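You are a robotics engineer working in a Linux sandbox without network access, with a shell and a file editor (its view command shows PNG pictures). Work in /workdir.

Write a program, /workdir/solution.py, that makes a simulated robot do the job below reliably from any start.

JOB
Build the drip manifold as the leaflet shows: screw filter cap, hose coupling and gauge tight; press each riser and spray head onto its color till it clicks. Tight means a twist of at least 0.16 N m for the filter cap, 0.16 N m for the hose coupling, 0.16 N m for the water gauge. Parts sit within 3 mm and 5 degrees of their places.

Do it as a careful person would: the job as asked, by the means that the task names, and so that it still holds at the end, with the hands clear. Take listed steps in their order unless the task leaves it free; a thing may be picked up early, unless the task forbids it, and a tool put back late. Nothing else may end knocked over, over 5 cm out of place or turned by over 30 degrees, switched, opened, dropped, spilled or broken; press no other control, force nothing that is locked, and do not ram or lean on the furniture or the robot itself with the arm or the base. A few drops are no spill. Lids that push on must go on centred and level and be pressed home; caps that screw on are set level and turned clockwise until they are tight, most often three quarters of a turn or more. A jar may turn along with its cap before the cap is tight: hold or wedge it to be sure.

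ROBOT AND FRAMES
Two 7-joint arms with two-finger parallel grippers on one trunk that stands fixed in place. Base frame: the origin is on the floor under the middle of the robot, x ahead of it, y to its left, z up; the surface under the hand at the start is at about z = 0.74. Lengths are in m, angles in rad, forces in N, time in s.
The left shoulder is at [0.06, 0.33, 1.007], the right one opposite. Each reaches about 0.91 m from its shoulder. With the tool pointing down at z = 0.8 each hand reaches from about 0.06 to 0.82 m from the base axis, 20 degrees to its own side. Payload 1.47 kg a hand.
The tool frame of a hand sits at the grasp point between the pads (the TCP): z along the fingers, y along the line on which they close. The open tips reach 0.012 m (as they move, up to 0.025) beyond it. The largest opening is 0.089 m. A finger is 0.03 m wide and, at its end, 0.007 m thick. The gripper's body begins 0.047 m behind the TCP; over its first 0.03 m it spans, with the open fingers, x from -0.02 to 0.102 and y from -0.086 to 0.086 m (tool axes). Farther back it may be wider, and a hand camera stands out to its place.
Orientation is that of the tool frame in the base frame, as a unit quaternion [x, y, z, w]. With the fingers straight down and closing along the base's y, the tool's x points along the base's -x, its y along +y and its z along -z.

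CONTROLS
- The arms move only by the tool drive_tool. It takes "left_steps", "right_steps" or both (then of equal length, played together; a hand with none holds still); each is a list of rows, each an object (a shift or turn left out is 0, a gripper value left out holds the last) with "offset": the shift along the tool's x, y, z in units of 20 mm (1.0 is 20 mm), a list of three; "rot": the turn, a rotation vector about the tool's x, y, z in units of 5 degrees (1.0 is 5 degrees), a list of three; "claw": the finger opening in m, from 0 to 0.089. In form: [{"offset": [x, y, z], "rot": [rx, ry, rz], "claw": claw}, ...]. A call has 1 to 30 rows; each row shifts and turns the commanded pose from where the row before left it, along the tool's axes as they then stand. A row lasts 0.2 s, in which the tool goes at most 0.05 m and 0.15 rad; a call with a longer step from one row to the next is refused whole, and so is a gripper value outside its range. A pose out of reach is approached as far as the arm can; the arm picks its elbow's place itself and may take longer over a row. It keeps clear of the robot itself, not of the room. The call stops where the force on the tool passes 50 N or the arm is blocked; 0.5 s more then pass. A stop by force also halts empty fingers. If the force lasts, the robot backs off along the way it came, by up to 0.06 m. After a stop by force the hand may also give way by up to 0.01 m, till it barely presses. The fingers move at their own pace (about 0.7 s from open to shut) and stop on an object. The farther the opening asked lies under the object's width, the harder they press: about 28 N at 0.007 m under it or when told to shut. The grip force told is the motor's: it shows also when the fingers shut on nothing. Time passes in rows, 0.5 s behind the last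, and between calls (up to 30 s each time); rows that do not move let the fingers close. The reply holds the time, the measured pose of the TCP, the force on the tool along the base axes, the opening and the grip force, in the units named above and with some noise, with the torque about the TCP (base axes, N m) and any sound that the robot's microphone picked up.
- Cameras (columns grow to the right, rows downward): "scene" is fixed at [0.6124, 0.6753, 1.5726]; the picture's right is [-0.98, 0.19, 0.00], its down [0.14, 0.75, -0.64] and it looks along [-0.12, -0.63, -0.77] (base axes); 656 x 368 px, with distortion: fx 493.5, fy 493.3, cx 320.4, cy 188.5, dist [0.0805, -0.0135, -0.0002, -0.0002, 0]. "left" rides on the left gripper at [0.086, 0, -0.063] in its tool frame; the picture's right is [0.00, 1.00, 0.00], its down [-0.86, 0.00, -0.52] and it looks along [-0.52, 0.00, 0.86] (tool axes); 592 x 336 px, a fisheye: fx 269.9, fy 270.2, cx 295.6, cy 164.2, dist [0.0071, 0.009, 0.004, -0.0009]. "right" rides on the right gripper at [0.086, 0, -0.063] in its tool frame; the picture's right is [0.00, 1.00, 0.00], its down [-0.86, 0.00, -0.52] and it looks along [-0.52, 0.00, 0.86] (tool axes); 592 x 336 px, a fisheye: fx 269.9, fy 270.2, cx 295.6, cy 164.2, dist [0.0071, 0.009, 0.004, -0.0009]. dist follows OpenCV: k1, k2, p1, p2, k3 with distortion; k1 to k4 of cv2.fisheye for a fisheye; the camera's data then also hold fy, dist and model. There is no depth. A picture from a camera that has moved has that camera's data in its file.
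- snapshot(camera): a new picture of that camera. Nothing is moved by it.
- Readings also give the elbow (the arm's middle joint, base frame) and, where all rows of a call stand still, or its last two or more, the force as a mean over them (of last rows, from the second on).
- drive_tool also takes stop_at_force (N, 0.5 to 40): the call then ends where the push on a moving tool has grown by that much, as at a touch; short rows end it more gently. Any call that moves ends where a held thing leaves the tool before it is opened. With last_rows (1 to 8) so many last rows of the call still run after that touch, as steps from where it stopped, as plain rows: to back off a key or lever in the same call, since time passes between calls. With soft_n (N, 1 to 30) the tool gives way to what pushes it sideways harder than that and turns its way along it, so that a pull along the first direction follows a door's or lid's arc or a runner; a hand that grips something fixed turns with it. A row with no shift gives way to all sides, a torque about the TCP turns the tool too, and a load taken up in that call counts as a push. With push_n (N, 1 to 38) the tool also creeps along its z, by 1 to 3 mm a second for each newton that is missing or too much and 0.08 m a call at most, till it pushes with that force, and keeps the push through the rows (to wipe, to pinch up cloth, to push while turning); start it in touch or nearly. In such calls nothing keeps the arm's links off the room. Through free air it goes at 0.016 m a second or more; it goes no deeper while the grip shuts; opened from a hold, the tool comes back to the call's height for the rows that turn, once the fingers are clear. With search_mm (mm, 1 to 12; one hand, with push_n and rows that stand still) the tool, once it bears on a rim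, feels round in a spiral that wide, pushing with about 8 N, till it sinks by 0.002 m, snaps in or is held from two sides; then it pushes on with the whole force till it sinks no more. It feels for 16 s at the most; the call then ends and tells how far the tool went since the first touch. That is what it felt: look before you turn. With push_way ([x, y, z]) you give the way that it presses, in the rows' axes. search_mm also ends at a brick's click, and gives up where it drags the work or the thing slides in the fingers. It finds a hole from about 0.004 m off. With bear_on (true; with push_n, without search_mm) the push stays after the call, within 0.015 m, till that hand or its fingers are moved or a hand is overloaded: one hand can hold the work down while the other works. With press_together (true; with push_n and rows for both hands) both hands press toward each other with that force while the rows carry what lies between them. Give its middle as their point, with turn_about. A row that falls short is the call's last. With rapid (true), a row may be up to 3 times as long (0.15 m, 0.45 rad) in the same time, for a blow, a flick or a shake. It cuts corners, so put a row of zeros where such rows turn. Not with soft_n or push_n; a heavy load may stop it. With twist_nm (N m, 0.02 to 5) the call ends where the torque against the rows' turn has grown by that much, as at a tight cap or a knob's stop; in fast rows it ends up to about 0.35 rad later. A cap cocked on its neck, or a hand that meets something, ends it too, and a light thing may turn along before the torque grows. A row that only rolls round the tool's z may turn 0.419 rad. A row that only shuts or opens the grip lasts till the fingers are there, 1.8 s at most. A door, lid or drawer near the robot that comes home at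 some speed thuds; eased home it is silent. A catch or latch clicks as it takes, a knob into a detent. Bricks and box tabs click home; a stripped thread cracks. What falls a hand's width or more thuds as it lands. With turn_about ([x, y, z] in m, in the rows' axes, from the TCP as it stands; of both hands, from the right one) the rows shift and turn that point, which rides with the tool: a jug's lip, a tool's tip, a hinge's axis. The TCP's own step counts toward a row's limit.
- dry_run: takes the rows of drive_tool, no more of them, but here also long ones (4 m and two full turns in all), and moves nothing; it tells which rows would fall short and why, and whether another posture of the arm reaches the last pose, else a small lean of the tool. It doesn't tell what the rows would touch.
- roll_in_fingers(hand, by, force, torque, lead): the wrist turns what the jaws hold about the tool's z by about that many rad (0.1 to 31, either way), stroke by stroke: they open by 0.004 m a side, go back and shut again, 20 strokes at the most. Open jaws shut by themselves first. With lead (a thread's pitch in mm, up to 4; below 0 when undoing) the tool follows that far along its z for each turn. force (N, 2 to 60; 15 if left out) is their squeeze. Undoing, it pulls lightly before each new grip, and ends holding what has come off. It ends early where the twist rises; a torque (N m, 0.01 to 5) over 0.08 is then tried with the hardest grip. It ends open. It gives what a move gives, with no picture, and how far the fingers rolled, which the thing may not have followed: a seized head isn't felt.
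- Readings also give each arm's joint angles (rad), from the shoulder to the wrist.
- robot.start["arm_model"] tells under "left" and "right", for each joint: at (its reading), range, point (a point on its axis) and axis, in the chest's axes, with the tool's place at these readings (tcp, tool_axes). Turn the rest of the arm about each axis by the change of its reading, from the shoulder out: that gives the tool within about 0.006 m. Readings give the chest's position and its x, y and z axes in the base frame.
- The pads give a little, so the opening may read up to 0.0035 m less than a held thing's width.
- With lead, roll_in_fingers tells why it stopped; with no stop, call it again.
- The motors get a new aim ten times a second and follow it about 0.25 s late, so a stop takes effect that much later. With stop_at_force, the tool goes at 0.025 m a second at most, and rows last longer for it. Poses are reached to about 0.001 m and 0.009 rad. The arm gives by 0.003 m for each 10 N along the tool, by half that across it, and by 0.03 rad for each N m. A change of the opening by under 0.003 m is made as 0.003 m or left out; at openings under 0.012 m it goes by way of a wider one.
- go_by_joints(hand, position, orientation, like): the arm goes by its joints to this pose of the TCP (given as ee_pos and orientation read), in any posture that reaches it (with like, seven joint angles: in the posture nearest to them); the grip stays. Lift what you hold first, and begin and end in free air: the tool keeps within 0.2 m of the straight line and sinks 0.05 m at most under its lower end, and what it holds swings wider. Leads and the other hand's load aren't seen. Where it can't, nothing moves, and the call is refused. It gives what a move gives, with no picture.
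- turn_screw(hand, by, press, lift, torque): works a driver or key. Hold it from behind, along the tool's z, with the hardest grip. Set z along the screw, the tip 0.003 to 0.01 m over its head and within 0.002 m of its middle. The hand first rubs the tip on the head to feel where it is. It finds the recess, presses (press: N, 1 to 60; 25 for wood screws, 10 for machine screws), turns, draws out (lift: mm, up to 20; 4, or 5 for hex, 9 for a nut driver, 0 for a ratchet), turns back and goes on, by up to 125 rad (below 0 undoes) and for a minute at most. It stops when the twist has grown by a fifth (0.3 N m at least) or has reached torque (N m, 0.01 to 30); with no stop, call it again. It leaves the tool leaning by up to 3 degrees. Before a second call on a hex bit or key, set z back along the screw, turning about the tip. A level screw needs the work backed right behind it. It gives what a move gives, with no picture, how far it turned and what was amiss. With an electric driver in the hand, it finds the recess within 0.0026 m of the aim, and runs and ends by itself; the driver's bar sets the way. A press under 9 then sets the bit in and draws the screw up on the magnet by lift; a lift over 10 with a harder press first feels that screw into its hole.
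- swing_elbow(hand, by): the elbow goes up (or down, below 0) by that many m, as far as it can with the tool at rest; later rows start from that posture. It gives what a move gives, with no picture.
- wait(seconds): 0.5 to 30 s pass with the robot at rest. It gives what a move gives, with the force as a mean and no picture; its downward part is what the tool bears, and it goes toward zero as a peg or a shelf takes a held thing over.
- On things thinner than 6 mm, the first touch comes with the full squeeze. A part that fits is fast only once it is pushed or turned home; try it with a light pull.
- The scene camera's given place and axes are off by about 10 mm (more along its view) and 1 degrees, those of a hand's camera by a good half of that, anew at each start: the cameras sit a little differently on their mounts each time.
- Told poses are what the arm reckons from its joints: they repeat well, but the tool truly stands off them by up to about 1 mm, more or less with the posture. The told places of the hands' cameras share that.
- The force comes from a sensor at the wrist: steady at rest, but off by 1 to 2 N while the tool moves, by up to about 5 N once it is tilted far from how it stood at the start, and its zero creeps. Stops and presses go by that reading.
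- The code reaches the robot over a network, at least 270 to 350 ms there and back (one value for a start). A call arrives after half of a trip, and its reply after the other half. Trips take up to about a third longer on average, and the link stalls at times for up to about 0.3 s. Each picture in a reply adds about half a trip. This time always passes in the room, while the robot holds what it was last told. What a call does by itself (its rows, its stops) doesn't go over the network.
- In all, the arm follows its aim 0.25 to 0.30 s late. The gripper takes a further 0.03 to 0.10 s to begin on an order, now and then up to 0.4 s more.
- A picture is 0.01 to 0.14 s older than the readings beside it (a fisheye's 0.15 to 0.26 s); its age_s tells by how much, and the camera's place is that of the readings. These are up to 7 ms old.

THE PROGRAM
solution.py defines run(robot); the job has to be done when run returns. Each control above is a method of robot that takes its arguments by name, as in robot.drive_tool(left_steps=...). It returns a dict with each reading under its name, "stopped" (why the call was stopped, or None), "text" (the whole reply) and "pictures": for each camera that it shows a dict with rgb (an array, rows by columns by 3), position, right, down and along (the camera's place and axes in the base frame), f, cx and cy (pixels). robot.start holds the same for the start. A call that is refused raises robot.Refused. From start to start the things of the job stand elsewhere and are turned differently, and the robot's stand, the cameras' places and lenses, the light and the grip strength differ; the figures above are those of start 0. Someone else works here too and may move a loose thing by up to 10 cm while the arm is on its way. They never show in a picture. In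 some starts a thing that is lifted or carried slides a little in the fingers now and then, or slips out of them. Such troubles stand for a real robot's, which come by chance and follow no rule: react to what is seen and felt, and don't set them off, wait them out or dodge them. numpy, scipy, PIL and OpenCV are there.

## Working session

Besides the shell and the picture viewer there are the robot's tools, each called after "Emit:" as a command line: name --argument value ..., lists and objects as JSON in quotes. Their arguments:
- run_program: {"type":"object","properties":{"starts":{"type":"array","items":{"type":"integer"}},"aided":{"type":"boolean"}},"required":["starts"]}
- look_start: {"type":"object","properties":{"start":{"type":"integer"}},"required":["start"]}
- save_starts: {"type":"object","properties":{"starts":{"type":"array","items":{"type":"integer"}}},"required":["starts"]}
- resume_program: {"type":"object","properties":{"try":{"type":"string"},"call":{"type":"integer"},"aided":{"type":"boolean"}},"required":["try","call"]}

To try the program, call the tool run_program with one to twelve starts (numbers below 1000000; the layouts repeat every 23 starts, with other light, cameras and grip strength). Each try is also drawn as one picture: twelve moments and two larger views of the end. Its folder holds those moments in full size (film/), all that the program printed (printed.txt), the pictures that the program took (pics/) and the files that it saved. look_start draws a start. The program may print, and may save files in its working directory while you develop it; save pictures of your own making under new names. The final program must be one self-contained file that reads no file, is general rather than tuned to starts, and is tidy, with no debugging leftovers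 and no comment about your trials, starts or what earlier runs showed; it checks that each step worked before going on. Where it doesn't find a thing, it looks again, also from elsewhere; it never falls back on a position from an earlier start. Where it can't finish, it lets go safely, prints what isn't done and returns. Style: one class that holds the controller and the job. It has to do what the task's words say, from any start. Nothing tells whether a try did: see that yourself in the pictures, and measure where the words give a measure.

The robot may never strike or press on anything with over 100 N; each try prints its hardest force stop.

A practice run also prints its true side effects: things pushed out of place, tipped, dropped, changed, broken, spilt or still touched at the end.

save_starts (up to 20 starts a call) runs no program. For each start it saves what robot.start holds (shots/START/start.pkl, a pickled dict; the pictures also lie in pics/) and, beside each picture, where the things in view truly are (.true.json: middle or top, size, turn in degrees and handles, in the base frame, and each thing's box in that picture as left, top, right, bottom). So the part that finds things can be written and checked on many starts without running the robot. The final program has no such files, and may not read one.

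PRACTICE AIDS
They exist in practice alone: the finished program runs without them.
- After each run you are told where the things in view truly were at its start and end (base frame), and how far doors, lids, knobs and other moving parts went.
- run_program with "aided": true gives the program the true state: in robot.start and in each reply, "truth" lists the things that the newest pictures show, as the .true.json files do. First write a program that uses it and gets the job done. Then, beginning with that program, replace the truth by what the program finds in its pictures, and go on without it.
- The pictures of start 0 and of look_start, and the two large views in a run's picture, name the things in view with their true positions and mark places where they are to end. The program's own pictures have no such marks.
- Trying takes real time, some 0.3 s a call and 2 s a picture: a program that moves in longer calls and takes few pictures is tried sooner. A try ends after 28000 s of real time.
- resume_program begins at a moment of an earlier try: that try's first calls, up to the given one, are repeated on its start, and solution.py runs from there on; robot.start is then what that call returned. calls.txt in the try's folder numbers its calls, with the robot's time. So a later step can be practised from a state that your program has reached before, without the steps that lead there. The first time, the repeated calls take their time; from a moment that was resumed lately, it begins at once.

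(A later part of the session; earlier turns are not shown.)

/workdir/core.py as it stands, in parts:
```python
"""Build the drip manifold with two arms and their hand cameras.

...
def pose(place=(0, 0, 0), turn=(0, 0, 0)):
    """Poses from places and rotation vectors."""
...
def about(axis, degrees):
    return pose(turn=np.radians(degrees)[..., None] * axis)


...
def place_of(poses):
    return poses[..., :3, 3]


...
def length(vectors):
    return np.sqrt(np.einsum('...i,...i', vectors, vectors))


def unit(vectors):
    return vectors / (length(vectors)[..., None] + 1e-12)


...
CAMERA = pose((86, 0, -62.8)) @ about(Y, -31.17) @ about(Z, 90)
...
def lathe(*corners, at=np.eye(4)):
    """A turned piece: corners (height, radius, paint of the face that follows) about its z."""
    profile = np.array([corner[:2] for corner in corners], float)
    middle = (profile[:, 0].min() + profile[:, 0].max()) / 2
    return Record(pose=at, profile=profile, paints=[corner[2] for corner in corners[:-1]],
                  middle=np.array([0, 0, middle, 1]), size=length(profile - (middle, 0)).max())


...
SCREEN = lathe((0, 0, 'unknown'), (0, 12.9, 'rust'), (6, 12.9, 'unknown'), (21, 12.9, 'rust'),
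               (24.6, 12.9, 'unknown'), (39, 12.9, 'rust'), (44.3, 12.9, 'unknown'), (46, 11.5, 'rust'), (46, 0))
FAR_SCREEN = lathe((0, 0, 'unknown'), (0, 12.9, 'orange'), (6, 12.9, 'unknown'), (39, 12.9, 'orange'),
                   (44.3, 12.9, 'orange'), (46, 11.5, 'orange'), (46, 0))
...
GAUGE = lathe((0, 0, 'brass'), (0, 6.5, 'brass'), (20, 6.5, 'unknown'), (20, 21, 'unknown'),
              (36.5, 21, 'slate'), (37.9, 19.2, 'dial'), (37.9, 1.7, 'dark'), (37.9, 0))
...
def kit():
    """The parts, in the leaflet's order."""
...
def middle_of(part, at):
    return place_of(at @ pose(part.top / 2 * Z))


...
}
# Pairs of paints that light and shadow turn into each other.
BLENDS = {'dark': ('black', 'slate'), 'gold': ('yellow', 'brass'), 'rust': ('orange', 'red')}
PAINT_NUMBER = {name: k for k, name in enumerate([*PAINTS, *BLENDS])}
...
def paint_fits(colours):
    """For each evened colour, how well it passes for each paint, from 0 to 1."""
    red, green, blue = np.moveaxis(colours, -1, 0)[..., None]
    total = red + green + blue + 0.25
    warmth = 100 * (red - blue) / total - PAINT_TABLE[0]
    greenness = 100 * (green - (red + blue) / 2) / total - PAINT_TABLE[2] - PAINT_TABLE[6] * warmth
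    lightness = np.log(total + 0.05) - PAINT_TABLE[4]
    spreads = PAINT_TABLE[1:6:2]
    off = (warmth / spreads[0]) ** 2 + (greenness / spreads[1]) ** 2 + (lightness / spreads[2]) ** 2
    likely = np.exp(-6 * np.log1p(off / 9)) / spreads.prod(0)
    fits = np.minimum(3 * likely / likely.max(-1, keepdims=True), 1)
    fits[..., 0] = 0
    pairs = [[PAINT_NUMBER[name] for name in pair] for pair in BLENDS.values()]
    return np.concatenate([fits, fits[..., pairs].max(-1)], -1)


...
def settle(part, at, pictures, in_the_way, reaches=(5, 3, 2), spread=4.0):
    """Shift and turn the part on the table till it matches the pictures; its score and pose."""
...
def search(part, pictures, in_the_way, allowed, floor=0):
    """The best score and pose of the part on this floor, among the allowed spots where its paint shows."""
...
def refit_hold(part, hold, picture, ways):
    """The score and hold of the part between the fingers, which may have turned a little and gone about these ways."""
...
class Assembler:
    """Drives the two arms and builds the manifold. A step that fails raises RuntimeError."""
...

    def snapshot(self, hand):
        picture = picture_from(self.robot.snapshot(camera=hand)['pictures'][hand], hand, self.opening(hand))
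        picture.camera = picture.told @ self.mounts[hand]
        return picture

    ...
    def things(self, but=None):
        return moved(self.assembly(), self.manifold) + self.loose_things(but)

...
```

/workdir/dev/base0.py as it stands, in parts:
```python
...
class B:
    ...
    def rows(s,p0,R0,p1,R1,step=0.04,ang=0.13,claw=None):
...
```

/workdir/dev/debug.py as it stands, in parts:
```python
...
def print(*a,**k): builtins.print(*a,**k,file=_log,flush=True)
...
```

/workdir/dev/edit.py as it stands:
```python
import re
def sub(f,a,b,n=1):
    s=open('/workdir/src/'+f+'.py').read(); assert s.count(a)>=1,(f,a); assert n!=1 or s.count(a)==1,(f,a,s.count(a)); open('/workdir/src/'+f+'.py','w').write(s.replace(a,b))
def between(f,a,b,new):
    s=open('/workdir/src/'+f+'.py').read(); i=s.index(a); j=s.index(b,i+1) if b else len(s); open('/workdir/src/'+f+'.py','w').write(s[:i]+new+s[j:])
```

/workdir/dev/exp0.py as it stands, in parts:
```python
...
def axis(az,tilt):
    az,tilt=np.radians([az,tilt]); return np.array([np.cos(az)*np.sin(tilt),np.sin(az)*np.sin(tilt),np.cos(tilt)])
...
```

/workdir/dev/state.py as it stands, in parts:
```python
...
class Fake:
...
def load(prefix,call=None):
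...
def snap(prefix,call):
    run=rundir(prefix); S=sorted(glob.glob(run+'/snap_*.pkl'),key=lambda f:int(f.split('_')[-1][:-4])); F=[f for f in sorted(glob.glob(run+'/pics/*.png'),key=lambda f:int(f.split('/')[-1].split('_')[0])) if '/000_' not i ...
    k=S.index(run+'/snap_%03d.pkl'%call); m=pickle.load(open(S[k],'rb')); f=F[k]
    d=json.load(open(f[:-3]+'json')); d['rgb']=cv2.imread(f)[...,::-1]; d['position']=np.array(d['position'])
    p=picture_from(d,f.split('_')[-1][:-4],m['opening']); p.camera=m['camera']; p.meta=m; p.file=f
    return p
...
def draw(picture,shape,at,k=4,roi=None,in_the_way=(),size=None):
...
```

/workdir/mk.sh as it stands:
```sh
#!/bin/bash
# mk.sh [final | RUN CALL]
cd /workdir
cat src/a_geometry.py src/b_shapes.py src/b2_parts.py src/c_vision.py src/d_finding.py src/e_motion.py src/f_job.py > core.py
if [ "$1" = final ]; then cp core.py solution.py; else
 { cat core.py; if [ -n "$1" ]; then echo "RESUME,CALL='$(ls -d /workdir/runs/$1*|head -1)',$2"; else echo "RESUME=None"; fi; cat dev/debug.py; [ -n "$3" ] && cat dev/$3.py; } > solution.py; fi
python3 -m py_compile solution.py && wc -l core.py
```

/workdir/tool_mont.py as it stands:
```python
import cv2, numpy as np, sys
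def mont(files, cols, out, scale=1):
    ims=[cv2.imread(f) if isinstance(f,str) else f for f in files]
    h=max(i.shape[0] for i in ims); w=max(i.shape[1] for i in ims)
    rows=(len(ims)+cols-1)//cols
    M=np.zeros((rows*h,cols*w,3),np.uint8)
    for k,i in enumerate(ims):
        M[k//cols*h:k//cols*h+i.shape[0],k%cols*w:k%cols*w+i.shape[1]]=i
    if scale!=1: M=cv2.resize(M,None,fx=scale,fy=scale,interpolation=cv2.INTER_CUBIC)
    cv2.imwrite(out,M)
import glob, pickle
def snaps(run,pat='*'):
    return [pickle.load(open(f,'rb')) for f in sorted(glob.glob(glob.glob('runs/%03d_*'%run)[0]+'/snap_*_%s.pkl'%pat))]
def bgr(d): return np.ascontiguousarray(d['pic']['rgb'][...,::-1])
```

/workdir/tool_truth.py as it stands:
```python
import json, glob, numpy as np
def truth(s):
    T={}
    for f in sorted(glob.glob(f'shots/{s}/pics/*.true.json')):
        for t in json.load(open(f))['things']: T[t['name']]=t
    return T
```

```bash
cd /workdir && W=170 ./lg 025_start10 389 442
```

```text
389 r 4 t 713.1 [525.4 100.4 85.] F [1. 0. 0.1] w 16.8
== red spray head held call 389 t 713.1 cpu 20
391 r 30 t 720.5 [604.5 49.8 309.6] F [0.8 0.7 0.7] w 16.8 q [0.98 0.48 -0.05 1.85 -1.96 1.4 2.42] 
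392 r 5 t 722.6 [603.9 50. 147.1] F [0.7 0.5 0.4] w 16.8
393 TRUE man [624. 83.] -89.0 TRUE part [624. 44. 150.] 166.0 0
 hold [0.75 0.44 0.6 0.24] [0. -0.16 0.] 0.0 true-old [-0.76 1.09 0.24] tilt 0 0
 refit 0.75 [0.81 0.99 0. -0.32] at [624.98 84.27] -88.87
394 r 4 {'saf': 4} t 725.1 [606. 49.3 128.9] F [0.3 0.7 1.] w 16.8
395 TRUE man [624. 83.] -89.0 TRUE part [626. 44. 132.] 166.0 0
 hold [0.7 0.48 0.58 0.28] [0. -0.08 0.] 0.0 true-old [-0.31 0.64 0.09] tilt 0 0
 refit 0.70 [0.03 0.17 0.01 -0.04] at [625.16 84.24] -88.91
396 r 2 {'saf': 4} t 727.1 [605.9 48. 126.1] F [0.4 0.6 1.2] w 16.8
397 r 6 {'push_n': 6.2} t 729.2 [605.4 49. 121.6] F [-1.3 -0.2 5.4] w 16.8
 foot [0.32 0.5 -1.13] tilt 0.4
398 r 6 {'push_n': 11.2} t 731.3 [605.3 48.9 120.9] F [0.4 1.2 10.2] w 16.8
 foot [0.38 0.46 -1.67] tilt 0.7
399 r 6 {'push_n': 17.2} t 733.4 [605.2 49.1 119.] F [-1.6 -0.4 17.4] w 16.8
 foot [0.28 0.41 -3.33] tilt 1.4
400 r 1 t 735.1 [605.2 49. 118.9] F [0.3 0.5 1.2] w 27.9
401 r 4 t 736.8 [603.3 48.4 152.] F [0.8 0.5 0.7] w 27.9
== red spray head set call 401 t 736.8 cpu 21
403 r 21 t 742.5 [626.2 44.2 196.6] F [0.9 0.2 0.5] w 27.9 q [0.4 0.86 0.39 0.9 -0.3 1.42 2.27] 
404 r 1 t 743.8 [626. 44.2 197.6] F [0.8 -0.1 0.7] w 40.0
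405 TRUE man [624. 83.] -89.0 TRUE part [625. 43. 122.] 166.0 1
 refit 0.57 [-0.46 -1.06 0. 0.3] at [624.09 84.67] -88.61
406 r 1 t 746.0 [626. 44.2 197.6] F [0.7 -0.2 0.4] w 0.0
407 r 5 {'saf': 4} t 748.5 [625.6 43.7 160.8] F [0.9 0.4 0.7] w 0.0
408 r 2 t 749.8 [625.5 44.4 158.5] F [0.4 0.3 2.2] w 0.0
409 r 2 t 751.1 [626. 44.2 158.4] F [-0.4 0.3 5.8] w 0.0
410 r 2 t 752.4 [626. 44.2 158.4] F [0. 0.2 9.2] w 0.0
411 r 2 t 753.7 [625.8 43.9 158.3] F [1.7 1.7 11.] w 0.0
412 r 2 t 755.0 [625.7 43.6 158.3] F [0.4 0.9 14.4] w 0.0
413 r 2 t 756.3 [625.7 43.6 158.2] F [0.7 0.3 17.6] w 0.0
414 r 2 t 757.6 [626.1 43.7 157.6] F [0.3 -0.1 20.8] w 0.0
415 r 2 t 759.0 [625.4 43.7 153.9] F [1.1 0.4 20.3] w 0.0 q 2.3 ['heard: snap']
416 r 2 t 760.2 [625.5 43.8 153.8] F [0.1 -0.7 23.7] w 0.0
417 r 2 t 761.5 [625.4 43.6 153.8] F [0.4 0. 26.6] w 0.0
418 r 2 t 762.8 [625.4 43.7 153.8] F [-1.1 -1. 30.5] w 0.0
419 r 2 t 764.1 [625.3 43.7 153.8] F [0.1 -0.8 31.1] w 0.0
420 r 2 t 765.4 [625.3 43.5 153.7] F [-0.3 0.1 32.8] w 0.0
421 r 2 t 766.6 [625.3 43.5 153.7] F [-0.7 0. 33.9] w 0.0
422 r 2 t 767.9 [625.4 43.6 153.7] F [-2.1 -1.3 36.5] w 0.0
423 r 2 t 769.2 [625.3 43.6 153.7] F [-0.9 -0.9 37.5] w 0.0
424 r 2 t 770.5 [625.4 43.6 153.7] F [-1.8 -1.4 39.9] w 0.0
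425 r 2 t 771.8 [625.2 43.6 153.7] F [-0.8 -1.5 41.1] w 0.0
426 r 2 t 773.0 [625.2 43.5 153.7] F [-1.5 -0.9 43.4] w 0.0
427 r 5 t 774.9 [621.3 40.4 195.5] F [0.4 0.4 0.3] w 0.0
Setback: the red spray head has not clicked.
== red spray head set call 427 t 774.9 cpu 21
428 r 2 t 776.4 [624.9 44.6 196.9] F [0.7 0.5 0.3] w 0.0
429 r 1 t 777.9 [624.7 44.7 197.] F [0.5 0.6 0.3] w 40.0
430 TRUE man [624. 83.] -89.0 TRUE part [625. 43. 118.] 166.0 2
 refit 0.57 [-0.15 0.36 0. -0.01] at [624.45 84.84] -88.62
431 r 1 t 780.0 [624.7 44.7 197.] F [0.4 0.7 0.4] w 0.0
432 r 5 {'saf': 4} t 782.5 [626. 43.8 161.6] F [0.4 -0.1 0.2] w 0.0
433 r 2 t 783.8 [625.9 44.1 158.5] F [0.4 0. 0.1] w 0.0
434 r 2 t 785.1 [625.8 44.1 155.2] F [0.5 0.4 0.6] w 0.0
435 r 2 t 786.4 [626. 44.6 154.1] F [0.5 0.6 2.5] w 0.0
436 r 2 t 787.6 [626.1 44.4 154.] F [-0.1 1.9 6.5] w 0.0
437 r 2 t 788.9 [626.3 44.5 153.9] F [-0.5 1.5 9.] w 0.0
438 r 2 t 790.2 [626.4 44.3 153.8] F [-0.6 2.1 11.7] w 0.0
439 r 2 t 791.4 [626.3 44.2 153.8] F [0.2 1.9 15.1] w 0.0
440 r 2 t 792.7 [626.3 44.1 153.7] F [0. 1.8 18.6] w 0.0
441 r 2 t 794.0 [626.3 43.8 153.5] F [0.3 2.7 21.5] w 0.0
442 r 5 t 795.9 [625.1 40.1 196.5] F [0.9 0. 0.5] w 0.0
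```

```bash
cd /workdir && W=170 ./lg 025_start9 515 545; echo ...;  W=170 ./lg 025_start9 563 590
```

```text
515 r 4 t 983.5 [581.2 -9.5 90.8] F [0.1 0.4 0.6] w 27.6
== green spray head loose call 515 t 983.5 cpu 26
 pick left width 16.6 11 slant -85 direct True clutter True z [0.04 -0.08 -1.] [0.57 0.59 0.01 1.63 0.05 0.84 -0.5]
517 r 20 t 989.0 [291.4 -478.7 330.1] F [-0.1 -0.1 0.6] w 27.6 q [0.02 -0.78 -0.39 2.33 -0.27 1.55 -1.83] 
519 l 20 t 994.4 [577.8 -14.6 93.5] F [0.1 0.4 0.8] w 27.6 q [0.57 0.6 0.01 1.62 0.04 0.85 -0.5] 
520 TRUE man [701. -6.] -92.0 TRUE part [575. -13. 8.] 30.0 90
 confirm 0.80 [574.86 -13.7 8.3] moved [-0.94 -2.05 -0.] axis [-0.5 0.87 0.] 1.0
521 l 6 {'saf': 5} t 997.9 [576.2 -15.8 52.1] F [-0.2 0.5 1.] w 27.6
522 TRUE man [701. -6.] -92.0 TRUE part [575. -13. 8.] 30.0 90
 confirm 0.81 [575.1 -13.94 8.3] moved [0.24 -0.23 -0.] axis [-0.48 0.87 0.] 1.0
523 l 4 {'saf': 5} t 1000.7 [576.8 -15.8 28.7] F [-0.4 0.6 1.] w 27.6
524 l 1 t 1002.4 [577. -15.9 29.1] F [-1. 1. 3.2] w 16.4
525 TRUE man [701. -6.] -92.0 TRUE part [575. -13. 8.] 28.0 90
526 l 4 t 1004.7 [576.9 -16. 83.4] F [-0.1 0.4 0.5] w 16.4
== green spray head held call 526 t 1004.7 cpu 27
528 l 25 t 1011.1 [675.4 -119.7 178.4] F [-1.2 -7.3 2.2] w 16.4 q [1.15 0.84 -0.47 1.52 -1.94 0.74 -0.56] 
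529 TRUE man [701. -6.] -92.0 TRUE part [696. -120. 178.] -164.0 0
 hold [0.66 0.3 0.65 0.33 0.65] [0.03 0.32 3.63] -0.4 SLID true-old [2.38 -0.14 1.04] tilt 0 0
 refit 0.62 [-1.2 -0.41 -0.02 0.38] at [699.74 -5.19] -91.95
530 l 4 {'saf': 4} t 1013.7 [672.5 -119.2 160.1] F [-1.1 -7.3 2.1] w 16.4
531 TRUE man [701. -6.] -92.0 TRUE part [693. -120. 160.] -164.0 0
 hold [0.58 0.31 0.37 0.4] [0. 0.14 0.] -0.0 true-old [1.94 -0.77 -2.72] tilt 0 0
 refit 0.59 [0.05 -0.16 -0.05 -0.07] at [699.57 -5.23] -92.02
532 l 2 {'saf': 4} t 1015.8 [672.8 -119.1 158.1] F [-1.2 -7.2 2.2] w 16.4
533 l 6 {'push_n': 7.2} t 1017.9 [673.4 -119. 155.2] F [-0.5 -7.7 6.5] w 16.4
 foot [0.01 1.84 1.43] tilt 0.5
534 l 6 {'push_n': 12.2} t 1020.0 [675. -119.2 153.7] F [-1.3 -6.6 11.4] w 16.4
 foot [-0.01 3.53 0.21] tilt 1.1
535 l 2 t 1021.3 [673.5 -119.1 164.] F [-0.9 -7.2 2.] w 16.4
536 TRUE man [700. -6.] -92.0 TRUE part [694. -120. 164.] -164.0 1
 hold [0.62 0.51 0.38 0.35] [0. -0.08 0.] -0.0 true-old [2.19 -0.87 -2.86] tilt 0 1
 refit 0.62 [0.11 0.03 -0.03 0.19] at [699.6 -5.34] -91.83
537 l 2 {'saf': 4} t 1023.3 [673.4 -119.2 158.8] F [-1.1 -7.2 2.3] w 16.4
538 l 6 {'push_n': 7.3} t 1025.4 [675.1 -118.9 154.7] F [-1. -7.3 6.2] w 16.4
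 foot [-0.3 3.11 0.89] tilt 0.3
539 l 6 {'push_n': 12.3} t 1027.5 [675.1 -119.2 153.7] F [-1.7 -7.2 11.2] w 16.4
 foot [0.02 3.19 0.1] tilt 0.8
540 l 3 t 1029.0 [673.4 -118.2 164.3] F [-1.2 -7.4 2.1] w 16.4
541 TRUE man [700. -6.] -92.0 TRUE part [694. -119. 165.] -164.0 2
 hold [0.57 0.33 0.36 0.38] [0. -0.08 0.] -0.0 true-old [1.39 -0.76 -2.71] tilt 0 2
 refit 0.62 [-0.1 -0.35 -0.04 0.04] at [699.25 -5.22] -91.79
542 l 2 {'saf': 4} t 1031.0 [669.9 -119.6 159.] F [-1.1 -7.3 2.2] w 16.4
543 l 6 {'push_n': 7.2} t 1033.1 [670.7 -119.5 156.8] F [-3.2 -6.4 7.4] w 16.4
 foot [0.59 -1.02 2.96] tilt 0.1
544 l 3 t 1034.6 [670.5 -119.4 173.] F [-1.1 -7.3 2.] w 16.4
545 TRUE man [700. -6.] -92.0 TRUE part [691. -120. 173.] -164.0 1
 hold [0.63 0.52 0.34 0.34] [0. 0.01 0.] -0.0 true-old [1.68 -0.65 -2.68] tilt 0 1
 refit 0.64 [-0.04 -0.07 -0.03 0.06] at [699.18 -5.18] -91.73
...
563 l 3 t 1064.2 [673.1 -119.2 184.6] F [-1. -7.4 2.1] w 16.4
Setback: the green spray head does not go onto its port.
== green spray head held call 563 t 1064.2 cpu 28
 place [563.8 -115.65 8.3] [-0.5 0.87 0.] z [0.34 0.09 -0.94]
565 l 23 t 1071.4 [558.4 -121.7 93.4] F [-0.5 -1.2 1.4] w 16.4 q [0.83 0.72 -0.01 1.47 -0.42 0.82 0.02] 
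566 l 3 t 1072.9 [558.6 -121.6 42.7] F [-0.6 -1.1 1.3] w 16.4
567 l 8 {'saf': 3} t 1075.2 [557.7 -121.3 29.4] F [-0.3 -1.3 1.8] w 16.4 q 0.077 ["stopped in row 7 (left hand): the force on the tool changed by as much as was asked; th
568 l 1 t 1076.5 [558.8 -121.2 30.8] F [0.8 -0.4 4.1] w 27.6
569 l 4 t 1078.2 [557.8 -121.6 88.8] F [-0.4 -1.3 1.3] w 27.6
== green spray head loose call 569 t 1078.2 cpu 30
 pick left width 16.6 11 slant -90 direct True clutter True z [0. 0. -1.] [0.66 0.88 0.11 1.14 -0.09 1.13 -0.28]
571 l 5 t 1080.6 [566.9 -119. 92.1] F [0.2 0.8 0.7] w 27.6
572 TRUE man [700. -6.] -92.0 TRUE part [570. -113. 8.] 33.0 94
 confirm 0.79 [569.53 -114.32 8.3] moved [5.73 1.33 -0.] axis [-0.47 0.88 0.] 0.999
573 l 6 {'saf': 5} t 1084.0 [572.1 -117.4 50.9] F [0.4 0.5 0.7] w 27.6
574 TRUE man [700. -6.] -92.0 TRUE part [570. -113. 8.] 33.0 94
 confirm 0.77 [569.52 -114.12 8.3] moved [-0.01 0.2 -0.] axis [-0.47 0.88 0.] 1.0
575 l 4 {'saf': 5} t 1087.0 [572.3 -117.5 26.6] F [0.3 0.4 0.8] w 27.6
576 l 1 t 1088.2 [572.3 -117.5 26.8] F [0.4 0.4 0.8] w 16.8
577 TRUE man [700. -6.] -92.0 TRUE part [570. -113. 8.] 33.0 94
578 l 4 t 1090.5 [571.8 -117.4 82.3] F [0.3 0.4 0.5] w 16.8
== green spray head held call 578 t 1090.5 cpu 30
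580 l 23 t 1096.6 [677.8 -123.4 175.7] F [-0.9 -7.9 1.9] w 16.8 q [1.09 1. -0.32 1.29 -1.66 1.08 -0.79] 
581 TRUE man [700. -6.] -92.0 TRUE part [696. -119. 181.] -122.0 4
 hold [0.6 0.4 0.4 0.36] [0. 0.63 0.] -0.0 true-old [-1.02 -0.19 0.9] tilt 0 4
 refit 0.64 [-0. -0.19 0. 0.05] at [698.84 -5.04] -91.68
582 l 4 {'saf': 4} t 1099.0 [678.2 -124. 157.8] F [-0.9 -8.1 1.8] w 16.8
583 TRUE man [700. -6.] -92.0 TRUE part [696. -120. 162.] -122.0 4
 hold [0.55 0.37 0.43 0.3] [0. 0.05 0.] -0.0 true-old [-0.52 -0.94 0.52] tilt 0 4
 refit 0.55 [0.03 0.3 -0.03 -0.14] at [699.14 -5.09] -91.82
584 l 2 {'saf': 4} t 1101.0 [678.2 -124.2 156.4] F [-0.8 -8.1 2.] w 16.8
585 l 6 {'push_n': 7.0} t 1103.2 [678.8 -123.6 150.1] F [-2.2 -6.9 5.9] w 16.8
 foot [-0.27 1.04 -1.31] tilt 0.4
586 l 6 {'push_n': 12.0} t 1105.3 [678.7 -124. 148.9] F [-2.6 -7.2 11.2] w 16.8
 foot [0.18 1.01 -2.37] tilt 1.0
587 l 1 t 1107.1 [678.6 -123.9 148.6] F [-0.9 -7.9 2.1] w 28.0
588 l 4 t 1108.8 [678. -123.8 185.8] F [-1. -7.9 1.9] w 28.0
== green spray head set call 588 t 1108.8 cpu 30
590 l 30 t 1116.3 [384. 512.5 325.3] F [0.5 0.5 0.3] w 28.0 q [0.35 -0.43 -0.54 2.12 -0.5 1.49 -1.72] 
```

```bash
cd /workdir && cat > v/a.py <<'E'
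exec(open('dev/state.py').read())
G=lathe((0, 0, 'brass'), (0, 6.5, 'brass'), (13,6.5,'brass'),(13,9,'brass'),(20, 9, 'grey'), (20, 21, 'slate'),(36.5, 21, 'slate'), (37.9, 19.2, 'dial'), (37.9, 0))
at=pose((467.2,26.7,37.9))@about(Y,180)
ims=[draw(snap('025_start12',c),[G],at,roi=((0,0,20),r),size=400) for c,r in ((198,50),(201,28),(204,50),(207,28),(210,28),(215,28))]
cv2.imwrite('v/a.png',np.vstack([np.hstack(ims[:3]),np.hstack(ims[3:])]))
E
./py v/a.py
```

```text
(no output)
```

View /workdir/v/a.png

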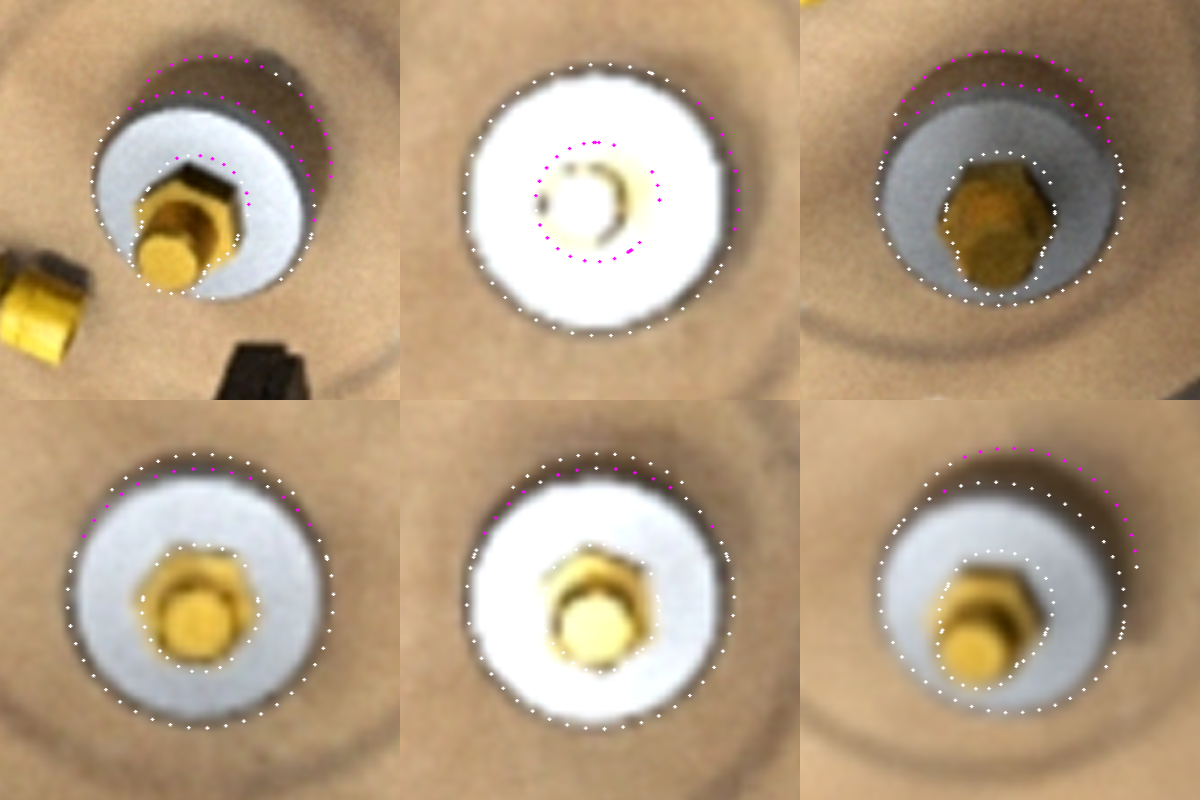

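```bash
cd /workdir && cat > dev/scores.py <<'E'
import glob,re,sys,collections,numpy as np
S=collections.defaultdict(lambda:collections.defaultdict(list))
for f in sorted(glob.glob('runs/*/log.txt')):
    if int(f.split('/')[1][:3])<int(sys.argv[1]): continue
    part=None
    for l in open(f):
        w=l.split()
        if not w: continue
        if w[0]=='==': part=' '.join(w[1:w.index('call')-1]); st=w[w.index('call')-1]
        elif w[0]=='confirm': S['confirm'][part].append(float(w[1]))
        elif w[0]=='search' and part is None:
            m=re.match(r'\s*search (.*?) (\d\.\d\d)',l); S['survey'][m[1]].append(float(m[2]))
        elif w[0]=='hold': S['hold'][part].append(float(l.split('[')[1].split()[0]))
        elif w[0]=='refit' and part: S['refit '+st][part].append(float(w[1]))
        elif w[0]=='inspect': S['inspect'][part].append(float(w[1]))
for k,v in S.items():
    print(k)
    for p,x in v.items(): x=np.sort(x); print('  %-18s n%3d'%(p,len(x)),' '.join('%.2f'%a for a in x[:6]),'med %.2f'%np.median(x))
E
./py dev/scores.py 22 | head -42
```

```text
survey
  filter screen      n 13 0.30 0.46 0.54 0.59 0.59 0.61 med 0.64
  filter cap         n 12 0.51 0.82 0.83 0.83 0.85 0.86 med 0.86
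  hose coupling      n 12 0.71 0.71 0.73 0.73 0.75 0.75 med 0.75
  water gauge        n 12 0.76 0.80 0.83 0.84 0.86 0.87 med 0.88
  red riser          n 12 0.79 0.79 0.79 0.81 0.82 0.82 med 0.82
  yellow riser       n 12 0.57 0.60 0.60 0.61 0.61 0.61 med 0.62
  green riser        n 12 0.59 0.61 0.65 0.67 0.69 0.69 med 0.69
  blue riser         n 12 0.71 0.74 0.74 0.75 0.75 0.76 med 0.76
  red spray head     n 12 0.68 0.71 0.72 0.73 0.74 0.75 med 0.75
  yellow spray head  n 12 0.46 0.62 0.62 0.64 0.65 0.66 med 0.67
  green spray head   n 12 0.67 0.70 0.70 0.72 0.72 0.72 med 0.72
  blue spray head    n 12 0.66 0.71 0.72 0.72 0.73 0.73 med 0.73
confirm
  filter screen      n 24 0.49 0.59 0.60 0.61 0.65 0.65 med 0.72
  filter cap         n 24 0.52 0.54 0.71 0.71 0.77 0.77 med 0.84
  hose coupling      n 24 0.63 0.64 0.64 0.65 0.65 0.66 med 0.72
  water gauge        n 29 0.04 0.24 0.26 0.30 0.31 0.47 med 0.64
  red riser          n 28 0.74 0.76 0.77 0.78 0.78 0.78 med 0.83
  yellow riser       n 22 0.75 0.82 0.82 0.83 0.83 0.83 med 0.85
  green riser        n 20 0.79 0.82 0.82 0.83 0.84 0.84 med 0.85
  blue riser         n 20 0.84 0.85 0.85 0.86 0.86 0.87 med 0.89
  red spray head     n 27 0.02 0.02 0.04 0.77 0.79 0.79 med 0.85
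  yellow spray head  n 33 0.71 0.71 0.72 0.73 0.73 0.75 med 0.78
  green spray head   n 22 0.72 0.73 0.74 0.76 0.76 0.77 med 0.80
  blue spray head    n 16 0.77 0.81 0.81 0.82 0.83 0.83 med 0.86
hold
  filter screen      n 24 -0.15 -0.15 -0.13 -0.12 -0.10 -0.08 med 0.40
  filter cap         n 27 -0.20 -0.07 -0.07 -0.02 -0.02 -0.02 med 0.44
  hose coupling      n 24 -1.67 -1.62 -1.59 -1.57 -1.11 -1.09 med 0.05
  water gauge        n 22 -0.18 -0.14 -0.12 -0.11 -0.11 -0.10 med -0.01
  red riser          n 22 -2.21 -2.15 -2.15 -2.12 -1.77 -1.67 med 0.16
  yellow riser       n 20 -0.11 0.01 0.04 0.07 0.07 0.09 med 0.31
  green riser        n 20 0.05 0.09 0.10 0.13 0.14 0.15 med 0.47
  blue riser         n 20 -0.17 -0.15 -0.07 -0.03 -0.03 0.01 med 0.40
  red spray head     n 18 -2.46 -2.11 -1.76 -1.11 -1.04 -0.52 med 0.58
  yellow spray head  n 30 -3.33 -2.71 -1.97 -1.95 -1.70 -1.46 med 0.51
  green spray head   n 22 -0.42 -0.07 -0.02 0.55 0.57 0.58 med 0.61
  blue spray head    n 14 -2.43 -2.05 0.01 0.32 0.33 0.39 med 0.46
refit held
  filter screen      n 24 0.62 0.63 0.64 0.64 0.64 0.64 med 0.66
  filter cap         n 27 0.54 0.55 0.60 0.60 0.61 0.61 med 0.63
```

```bash
cd /workdir && cat > dev/closeups.py <<'E'
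# exec after dev/state.py: closeups(name, since) -> [(run, call, score, middle, axis, true)]
import re
def closeups(name,since=21):
    out=[]
    for f in sorted(glob.glob('runs/*/log.txt')):
        run=f.split('/')[1]
        if int(run[:3])<since or not os.path.exists(f'runs/{run}/snap_005.pkl'): continue
        part=None
        for l in open(f):
            w=l.split()
            if not w: continue
            if w[0]=='==': part=' '.join(w[1:w.index('call')-1])
            elif len(w)>1 and w[1]=='snapshot':
                call=int(w[0]); m=re.search(r'TRUE part \[(.*?)\] (\S+) (\S+)',l); true=m and np.r_[np.array(m[1].split(),float),float(m[3])]
            elif w[0]=='confirm' and part==name:
                v=[np.array(x.split(),float) for x in re.findall(r'\[(.*?)\]',l)]
                out.append((run,call,float(w[1]),v[0],v[2],true))
    return out
def others_at(p,name):
    A=Assembler(Fake(pickle.load(open('shots/0/start.pkl','rb')))); A.manifold=p.meta['manifold']
    for q in A.parts: q.state,q.at=p.meta['parts'][q.name]
    return A.things([q for q in A.parts if q.name==name][0])
def at_of(part,mid,axis):
    t=np.cross(Z,axis); n=length(t)
    return pose(mid,(t/n if n>1e-6 else X)*np.arctan2(n,axis[2]))@pose(-part.top/2*Z)
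E
cat > v/a.py <<'E'
exec(open('dev/state.py').read()); exec(open('dev/closeups.py').read())
K={p.name:p for p in kit()}; rows=[]
for name in ('water gauge','filter screen','filter cap'):
    C=[c for c in closeups(name) if c[5] is not None and length(c[3][:2]-c[5][:2])<4 and c[5][3]<10]
    C.sort(key=lambda c:c[2]); print(name,[(c[0],c[1],c[2]) for c in C[:5]])
    rows.append(np.hstack([draw(snap(c[0],c[1]),[K[name].piece],at_of(K[name],c[3],c[4]),size=250)[:250,:250] for c in C[:4]+C[-1:]]))
cv2.imwrite('v/a.png',np.vstack(rows))
E
./py v/a.py
```

```text
water gauge [('021_start3', 191, 0.46), ('025_start8', 187, 0.47), ('022_start47', 189, 0.49), ('021_start0', 326, 0.5), ('021_start2', 198, 0.55)]
filter screen [('021_start0', 52, 0.47), ('025_start11', 53, 0.49), ('025_start11', 55, 0.59), ('021_start3', 52, 0.6), ('025_start12', 52, 0.6)]
filter cap [('022_start53', 74, 0.52), ('022_start53', 72, 0.54), ('021_start0', 75, 0.67), ('022_start50', 75, 0.71), ('025_start11', 76, 0.71)]
```

View /workdir/v/a.png

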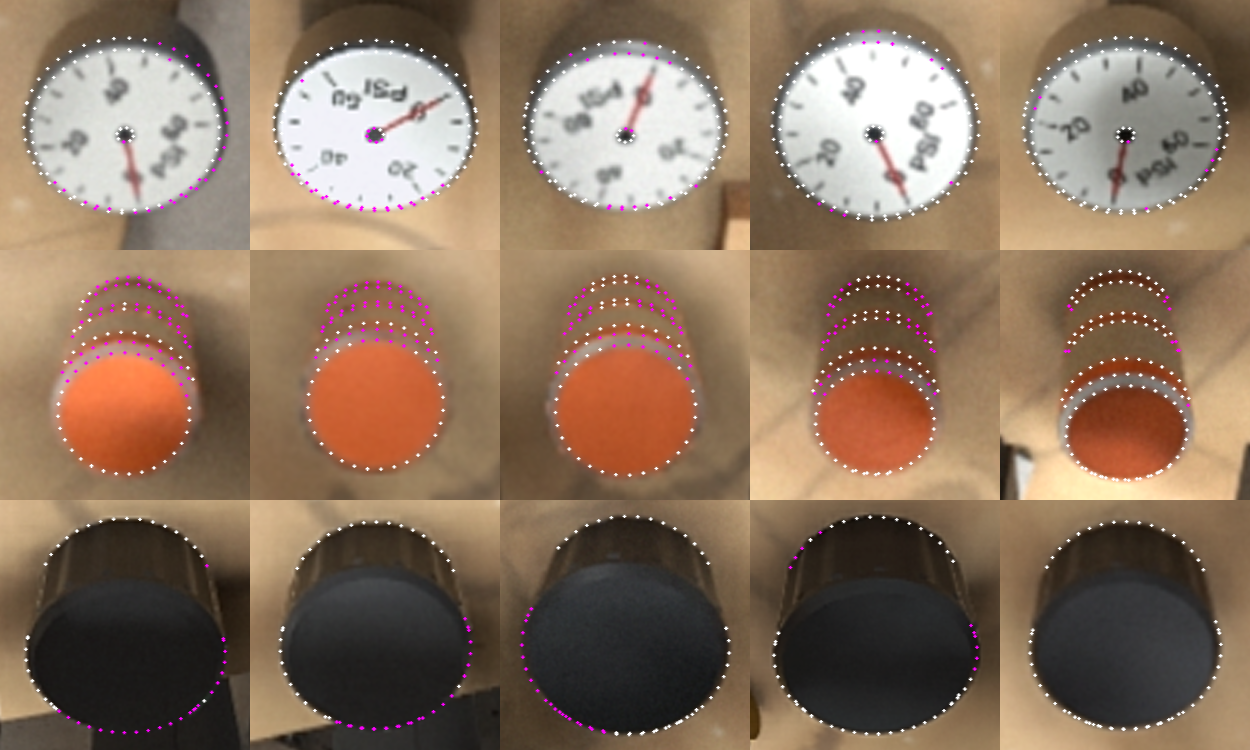

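```bash
cd /workdir && cat > v/e.py <<'E'
exec(open('dev/edit.py').read())
sub('c_vision',"""# Pairs of paints that light and shadow turn into each other.
BLENDS = {'dark': ('black', 'slate'), 'gold': ('yellow', 'brass'), 'rust': ('orange', 'red')}""",
"""# Paints that light and shadow turn into each other.
BLENDS = {'dark': ('black', 'slate'), 'gold': ('yellow', 'brass'), 'rust': ('orange', 'red'),
          'bright': ('dial', 'white'), 'steel': ('slate', 'grey', 'dial', 'white')}""")
sub('c_vision',"""    pairs = [[PAINT_NUMBER[name] for name in pair] for pair in BLENDS.values()]
    return np.concatenate([fits, fits[..., pairs].max(-1)], -1)""",
"""    blends = [fits[..., [PAINT_NUMBER[name] for name in blend]].max(-1, keepdims=True) for blend in BLENDS.values()]
    return np.concatenate([fits, *blends], -1)""")
E
./py v/e.py; ./mk.sh; cat > v/a.py <<'E'
exec(open('dev/state.py').read()); exec(open('dev/closeups.py').read())
K={p.name:p for p in kit()}
def test(name,variants):
    part=K[name]
    C=[c for c in closeups(name) if c[5] is not None and length(c[3][:2]-c[5][:2])<4 and c[5][3]<10]
    P=[snap(c[0],c[1]) for c in C]; O=[others_at(p,name) for p in P]
    for label,(piece,paint) in variants.items():
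        part.piece=piece; part.paint=paint
        R=[settle(part,pose((1.5,-1,0))@at_of(part,c[3],c[4]),[p],o,(10,5,3,2)) for c,p,o in zip(C,P,O)]
        s=np.array([r[0] for r in R]); e=np.array([middle_of(part,r[1])[:2]-c[5][:2] for r,c in zip(R,C)]); d=np.array([middle_of(part,r[1])[:2]-c[3][:2] for r,c in zip(R,C)])
        print(name,label,np.sort(s)[:5],'med %.2f'%np.median(s),'err rms %.2f max %.2f'%(np.sqrt((e**2).sum(1).mean()),length(e).max()),'vs old %.2f'%length(d).max())
def G(back,rim,ch,dial): return lathe((0,0,'gold'),(0,5,'gold'),(11,5,'gold'),(11,8.4,'gold'),(18,8.4,back),(18,19,'unknown'),(20,21,rim),(36.5,21,ch),(37.9,19.2,dial),(37.9,1.7,'dark'),(37.9,0))
test('water gauge',{'old':(GAUGE,'white'),'bright':(G('steel','unknown','slate','bright'),'white'),'unk':(G('steel','unknown','unknown','bright'),'white'),'steel':(G('steel','unknown','steel','steel'),'white')})
S2=lathe((0,0,'unknown'),(0,12.9,'unknown'),(39,12.9,'rust'),(44.3,12.9,'unknown'),(46,11.5,'rust'),(46,0))
S3=lathe((0,0,'unknown'),(0,12.9,'unknown'),(44.3,12.9,'unknown'),(46,11.5,'rust'),(46,0))
test('filter screen',{'old':(SCREEN,'orange'),'far':(FAR_SCREEN,'orange'),'S2':(S2,'orange'),'S3':(S3,'orange')})
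E
./py v/a.py
```

```text
1666 core.py
water gauge old [0.45 0.46 0.47 0.5  0.53] med 0.64 err rms 0.79 max 1.61 vs old 0.11
water gauge bright [0.58 0.6  0.62 0.65 0.66] med 0.77 err rms 0.79 max 1.55 vs old 0.24
water gauge unk [0.46 0.51 0.55 0.6  0.66] med 0.75 err rms 0.82 max 1.31 vs old 0.46
water gauge steel [0.59 0.6  0.66 0.68 0.73] med 0.80 err rms 0.78 max 1.61 vs old 0.56
filter screen old [0.48 0.48 0.54 0.59 0.59] med 0.72 err rms 0.71 max 1.55 vs old 0.27
filter screen far [0.56 0.65 0.68 0.69 0.69] med 0.75 err rms 0.76 max 1.56 vs old 0.66
filter screen S2 [0.56 0.58 0.59 0.59 0.61] med 0.72 err rms 0.73 max 1.57 vs old 0.30
filter screen S3 [0.48 0.57 0.59 0.6  0.61] med 0.70 err rms 1.00 max 3.69 vs old 3.71
```

```bash
cd /workdir && cat > v/a.py <<'E'
exec(open('dev/state.py').read()); exec(open('dev/closeups.py').read())
K={p.name:p for p in kit()}
def G(back,rim,ch,dial): return lathe((0,0,'gold'),(0,5,'gold'),(11,5,'gold'),(11,8.4,'gold'),(18,8.4,back),(18,19,'unknown'),(20,21,rim),(36.5,21,ch),(37.9,19.2,dial),(37.9,1.7,'dark'),(37.9,0))
V={'filter screen':[SCREEN,FAR_SCREEN],'water gauge':[GAUGE,G('steel','unknown','slate','bright')]}
import collections; R=collections.defaultdict(list)
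for f in sorted(glob.glob('runs/02[25]*/snap_*.pkl')):
    m=pickle.load(open(f,'rb')); run=f.split('/')[1]; call=int(f[-7:-4])
    st=[n for n,(s,a) in m['parts'].items() if s=='set']
    name=m['held'][0] if m['held'] else st[0] if st else None
    if name is None: continue
    p=snap(run,call); part=K[name]
    for k,piece in enumerate(V.get(name,[part.piece])):
        part.piece=piece
        if m['held']:
            hold=m['held'][1]; sight=unit(middle_of(part,hold)-place_of(CAMERA)); ac=np.cross(Y,sight)
            s,seen=refit_hold(part,hold,p,np.array([3*ac,Y,.3*sight])); R['held',name,k].append((s,(middle_of(part,seen)-middle_of(part,hold))@ac))
        else:
            s,at=settle(part,m['parts'][name][1],[p],others_at(p,name),(4,2,2),2.0); R['set',name,k].append((s,length(place_of(at)-place_of(m['parts'][name][1]))))
for k in sorted(R):
    v=np.array(R[k]); print(k,len(v),np.sort(v[:,0])[:4],'med %.2f'%np.median(v[:,0]),'| shift',np.sort(v[:,1])[[0,1,len(v)//2,-2,-1]])
E
./py v/a.py
```

```text
('held', 'blue riser', 0) 20 [0.54 0.59 0.59 0.6 ] med 0.64 | shift [-0.46 -0.23 -0.03  0.31  0.41]
('held', 'blue spray head', 0) 14 [0.33 0.39 0.39 0.53] med 0.70 | shift [-0.73 -0.67  0.21  0.32  0.46]
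('held', 'filter cap', 0) 27 [0.44 0.49 0.5  0.5 ] med 0.54 | shift [-0.31 -0.23  0.06  0.82  1.38]
('held', 'filter screen', 0) 24 [0.66 0.71 0.71 0.71] med 0.76 | shift [-0.35 -0.35 -0.01  0.53  0.57]
('held', 'filter screen', 1) 24 [0.38 0.39 0.44 0.49] med 0.55 | shift [-0.41 -0.41 -0.09  0.42  0.43]
('held', 'green riser', 0) 20 [0.49 0.53 0.53 0.54] med 0.59 | shift [-0.52 -0.42 -0.17  0.33  0.34]
('held', 'green spray head', 0) 22 [0.55 0.57 0.58 0.58] med 0.62 | shift [-0.37 -0.34 -0.09  0.49  2.49]
('held', 'hose coupling', 0) 24 [0.67 0.67 0.69 0.7 ] med 0.73 | shift [-0.35 -0.35  0.13  0.92  1.44]
('held', 'red riser', 0) 22 [0.54 0.56 0.57 0.57] med 0.59 | shift [-1.01 -0.4  -0.01  0.32  0.59]
('held', 'red spray head', 0) 18 [0.53 0.55 0.57 0.58] med 0.70 | shift [-0.12 -0.12  0.12  0.38  0.44]
('held', 'water gauge', 0) 22 [0.3  0.32 0.32 0.32] med 0.47 | shift [-0.53 -0.51 -0.13  0.07  0.12]
('held', 'water gauge', 1) 22 [0.31 0.32 0.32 0.32] med 0.48 | shift [-0.54 -0.49 -0.11  0.13  0.21]
('held', 'yellow riser', 0) 20 [0.37 0.41 0.42 0.43] med 0.50 | shift [-0.5  -0.35  0.13  0.38  0.47]
('held', 'yellow spray head', 0) 30 [0.3  0.32 0.36 0.42] med 0.55 | shift [-2.52 -1.28 -0.03  0.42  0.55]
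('set', 'blue riser', 0) 10 [0.74 0.77 0.79 0.79] med 0.79 | shift [0.19 0.2  0.48 0.87 1.  ]
('set', 'blue spray head', 0) 7 [0.73 0.75 0.77 0.77] med 0.77 | shift [0.15 0.16 0.53 0.85 1.31]
('set', 'filter cap', 0) 12 [0.56 0.56 0.6  0.6 ] med 0.62 | shift [0.52 0.62 1.29 2.5  2.86]
('set', 'filter screen', 0) 12 [0.63 0.7  0.7  0.72] med 0.77 | shift [0.19 0.29 0.68 1.31 1.35]
('set', 'filter screen', 1) 12 [0.76 0.77 0.77 0.77] med 0.78 | shift [0.28 0.32 0.77 1.3  1.39]
('set', 'green riser', 0) 10 [0.67 0.69 0.73 0.74] med 0.75 | shift [0.13 0.15 0.43 1.17 1.29]
('set', 'green spray head', 0) 7 [0.58 0.75 0.76 0.78] med 0.78 | shift [0.19 0.39 0.57 0.88 1.77]
('set', 'hose coupling', 0) 12 [0.58 0.59 0.62 0.62] med 0.63 | shift [0.15 0.25 1.71 2.39 3.13]
('set', 'red riser', 0) 11 [0.66 0.67 0.68 0.71] med 0.71 | shift [0.4  0.72 1.16 2.26 2.34]
('set', 'red spray head', 0) 13 [0.1  0.33 0.47 0.66] med 0.77 | shift [0.51 0.64 1.12 3.29 3.43]
('set', 'water gauge', 0) 11 [0.42 0.43 0.47 0.49] med 0.49 | shift [0.34 0.37 0.5  1.38 1.42]
('set', 'water gauge', 1) 11 [0.43 0.45 0.49 0.49] med 0.50 | shift [0.33 0.34 0.5  1.34 1.48]
('set', 'yellow riser', 0) 10 [0.64 0.68 0.72 0.73] med 0.73 | shift [0.35 0.43 0.6  0.85 0.9 ]
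('set', 'yellow spray head', 0) 7 [0.68 0.72 0.74 0.74] med 0.74 | shift [0.07 0.33 0.93 1.8  1.82]
```

```bash
cd /workdir && cat > v/e.py <<'E'
exec(open('dev/edit.py').read())
between('b2_parts',"GAUGE = lathe(","def riser_shape",
"""STEM = (0, 0, 'gold'), (0, 5, 'gold'), (11, 5, 'gold'), (11, 8.4, 'gold'), (18, 8.4, 'steel'), (18, 19, 'unknown')
GAUGE = lathe(*STEM, (20, 21, 'unknown'), (36.5, 21, 'slate'), (37.9, 19.2, 'bright'), (37.9, 1.7, 'dark'), (37.9, 0))
FAR_GAUGE = lathe(*STEM, (20, 21, 'unknown'), (38, 19.8, 'white'), (38, 0))


""")
E
cat dev/edit.py; grep -n "\.spot\b\|\.rests\|\.paint\b\|resting\|\.lowest" src/*.py dev/t_grasp.py | cut -c1-170
```

```text
import re
def sub(f,a,b,n=1):
    s=open('/workdir/src/'+f+'.py').read(); assert s.count(a)>=1,(f,a); assert n!=1 or s.count(a)==1,(f,a,s.count(a)); open('/workdir/src/'+f+'.py','w').write(s.replace(a,b))
def between(f,a,b,new):
    s=open('/workdir/src/'+f+'.py').read(); i=s.index(a); j=s.index(b,i+1) if b else len(s); open('/workdir/src/'+f+'.py','w').write(s[:i]+new+s[j:])
src/b2_parts.py:53:def resting(piece, spot, tilt, floor=0.0):
src/b2_parts.py:62:    It is found by a paint round a spot of its axis, resting at one of the tilts (upright on this
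src/b2_parts.py:68:                  rests=np.array([resting(piece, spot, tilt, 0 if tilt else floor) for tilt in tilts]),
src/b2_parts.py:129:        cost[(pads[..., 2].min(1) < part.lowest) | (np.maximum(*floors) < floor + 1.3) | (line[:, -1, 2] < -20)] = np.inf
src/b2_parts.py:146:        kinds.append((2 * part.radius, across, [part.spot]))
src/b2_parts.py:158:    return hold_of(part, slant, max(part.lowest, 1) + depth * np.cos(angle) + 15 * abs(np.sin(angle)), depth)
src/d_finding.py:161:    middle = apply(at, part.spot * Z[None])[0]
src/d_finding.py:171:    score = np.sqrt(score * likeness(piece, part.paint, at, pictures, in_the_way))
src/d_finding.py:174:    stands_oddly = abs(at[2, 2]) > 0.9 and abs(part.rests[0][2, 2]) < 0.9
src/d_finding.py:184:        for rest in part.rests:
src/d_finding.py:193:    for rest in raised(part.rests, floor):
src/d_finding.py:194:        level = apply(rest, part.spot * Z[None])[0, 2]
src/d_finding.py:195:        patch = votes(pictures, level, part.paint)
src/d_finding.py:219:    return np.sqrt(score * likeness(part.piece, part.paint, picture.tool @ hold, [picture])), hold
src/e_motion.py:298:            self.spot(part, pictures)
src/e_motion.py:326:                if self.spot(part, pictures, SURE):
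src/e_motion.py:329:        return self.spot(part, pictures)
src/e_motion.py:338:                    self.spot(part, pictures)
src/f_job.py:44:            if self.spot(part, [picture], SURE):
src/f_job.py:99:        for rest in part.rests:
dev/t_grasp.py:9:        t=T[p.name]; rest=p.rests[0] if t['tilt']<20 or p.rests[0][2,2]<.9 else p.rests[1]
```

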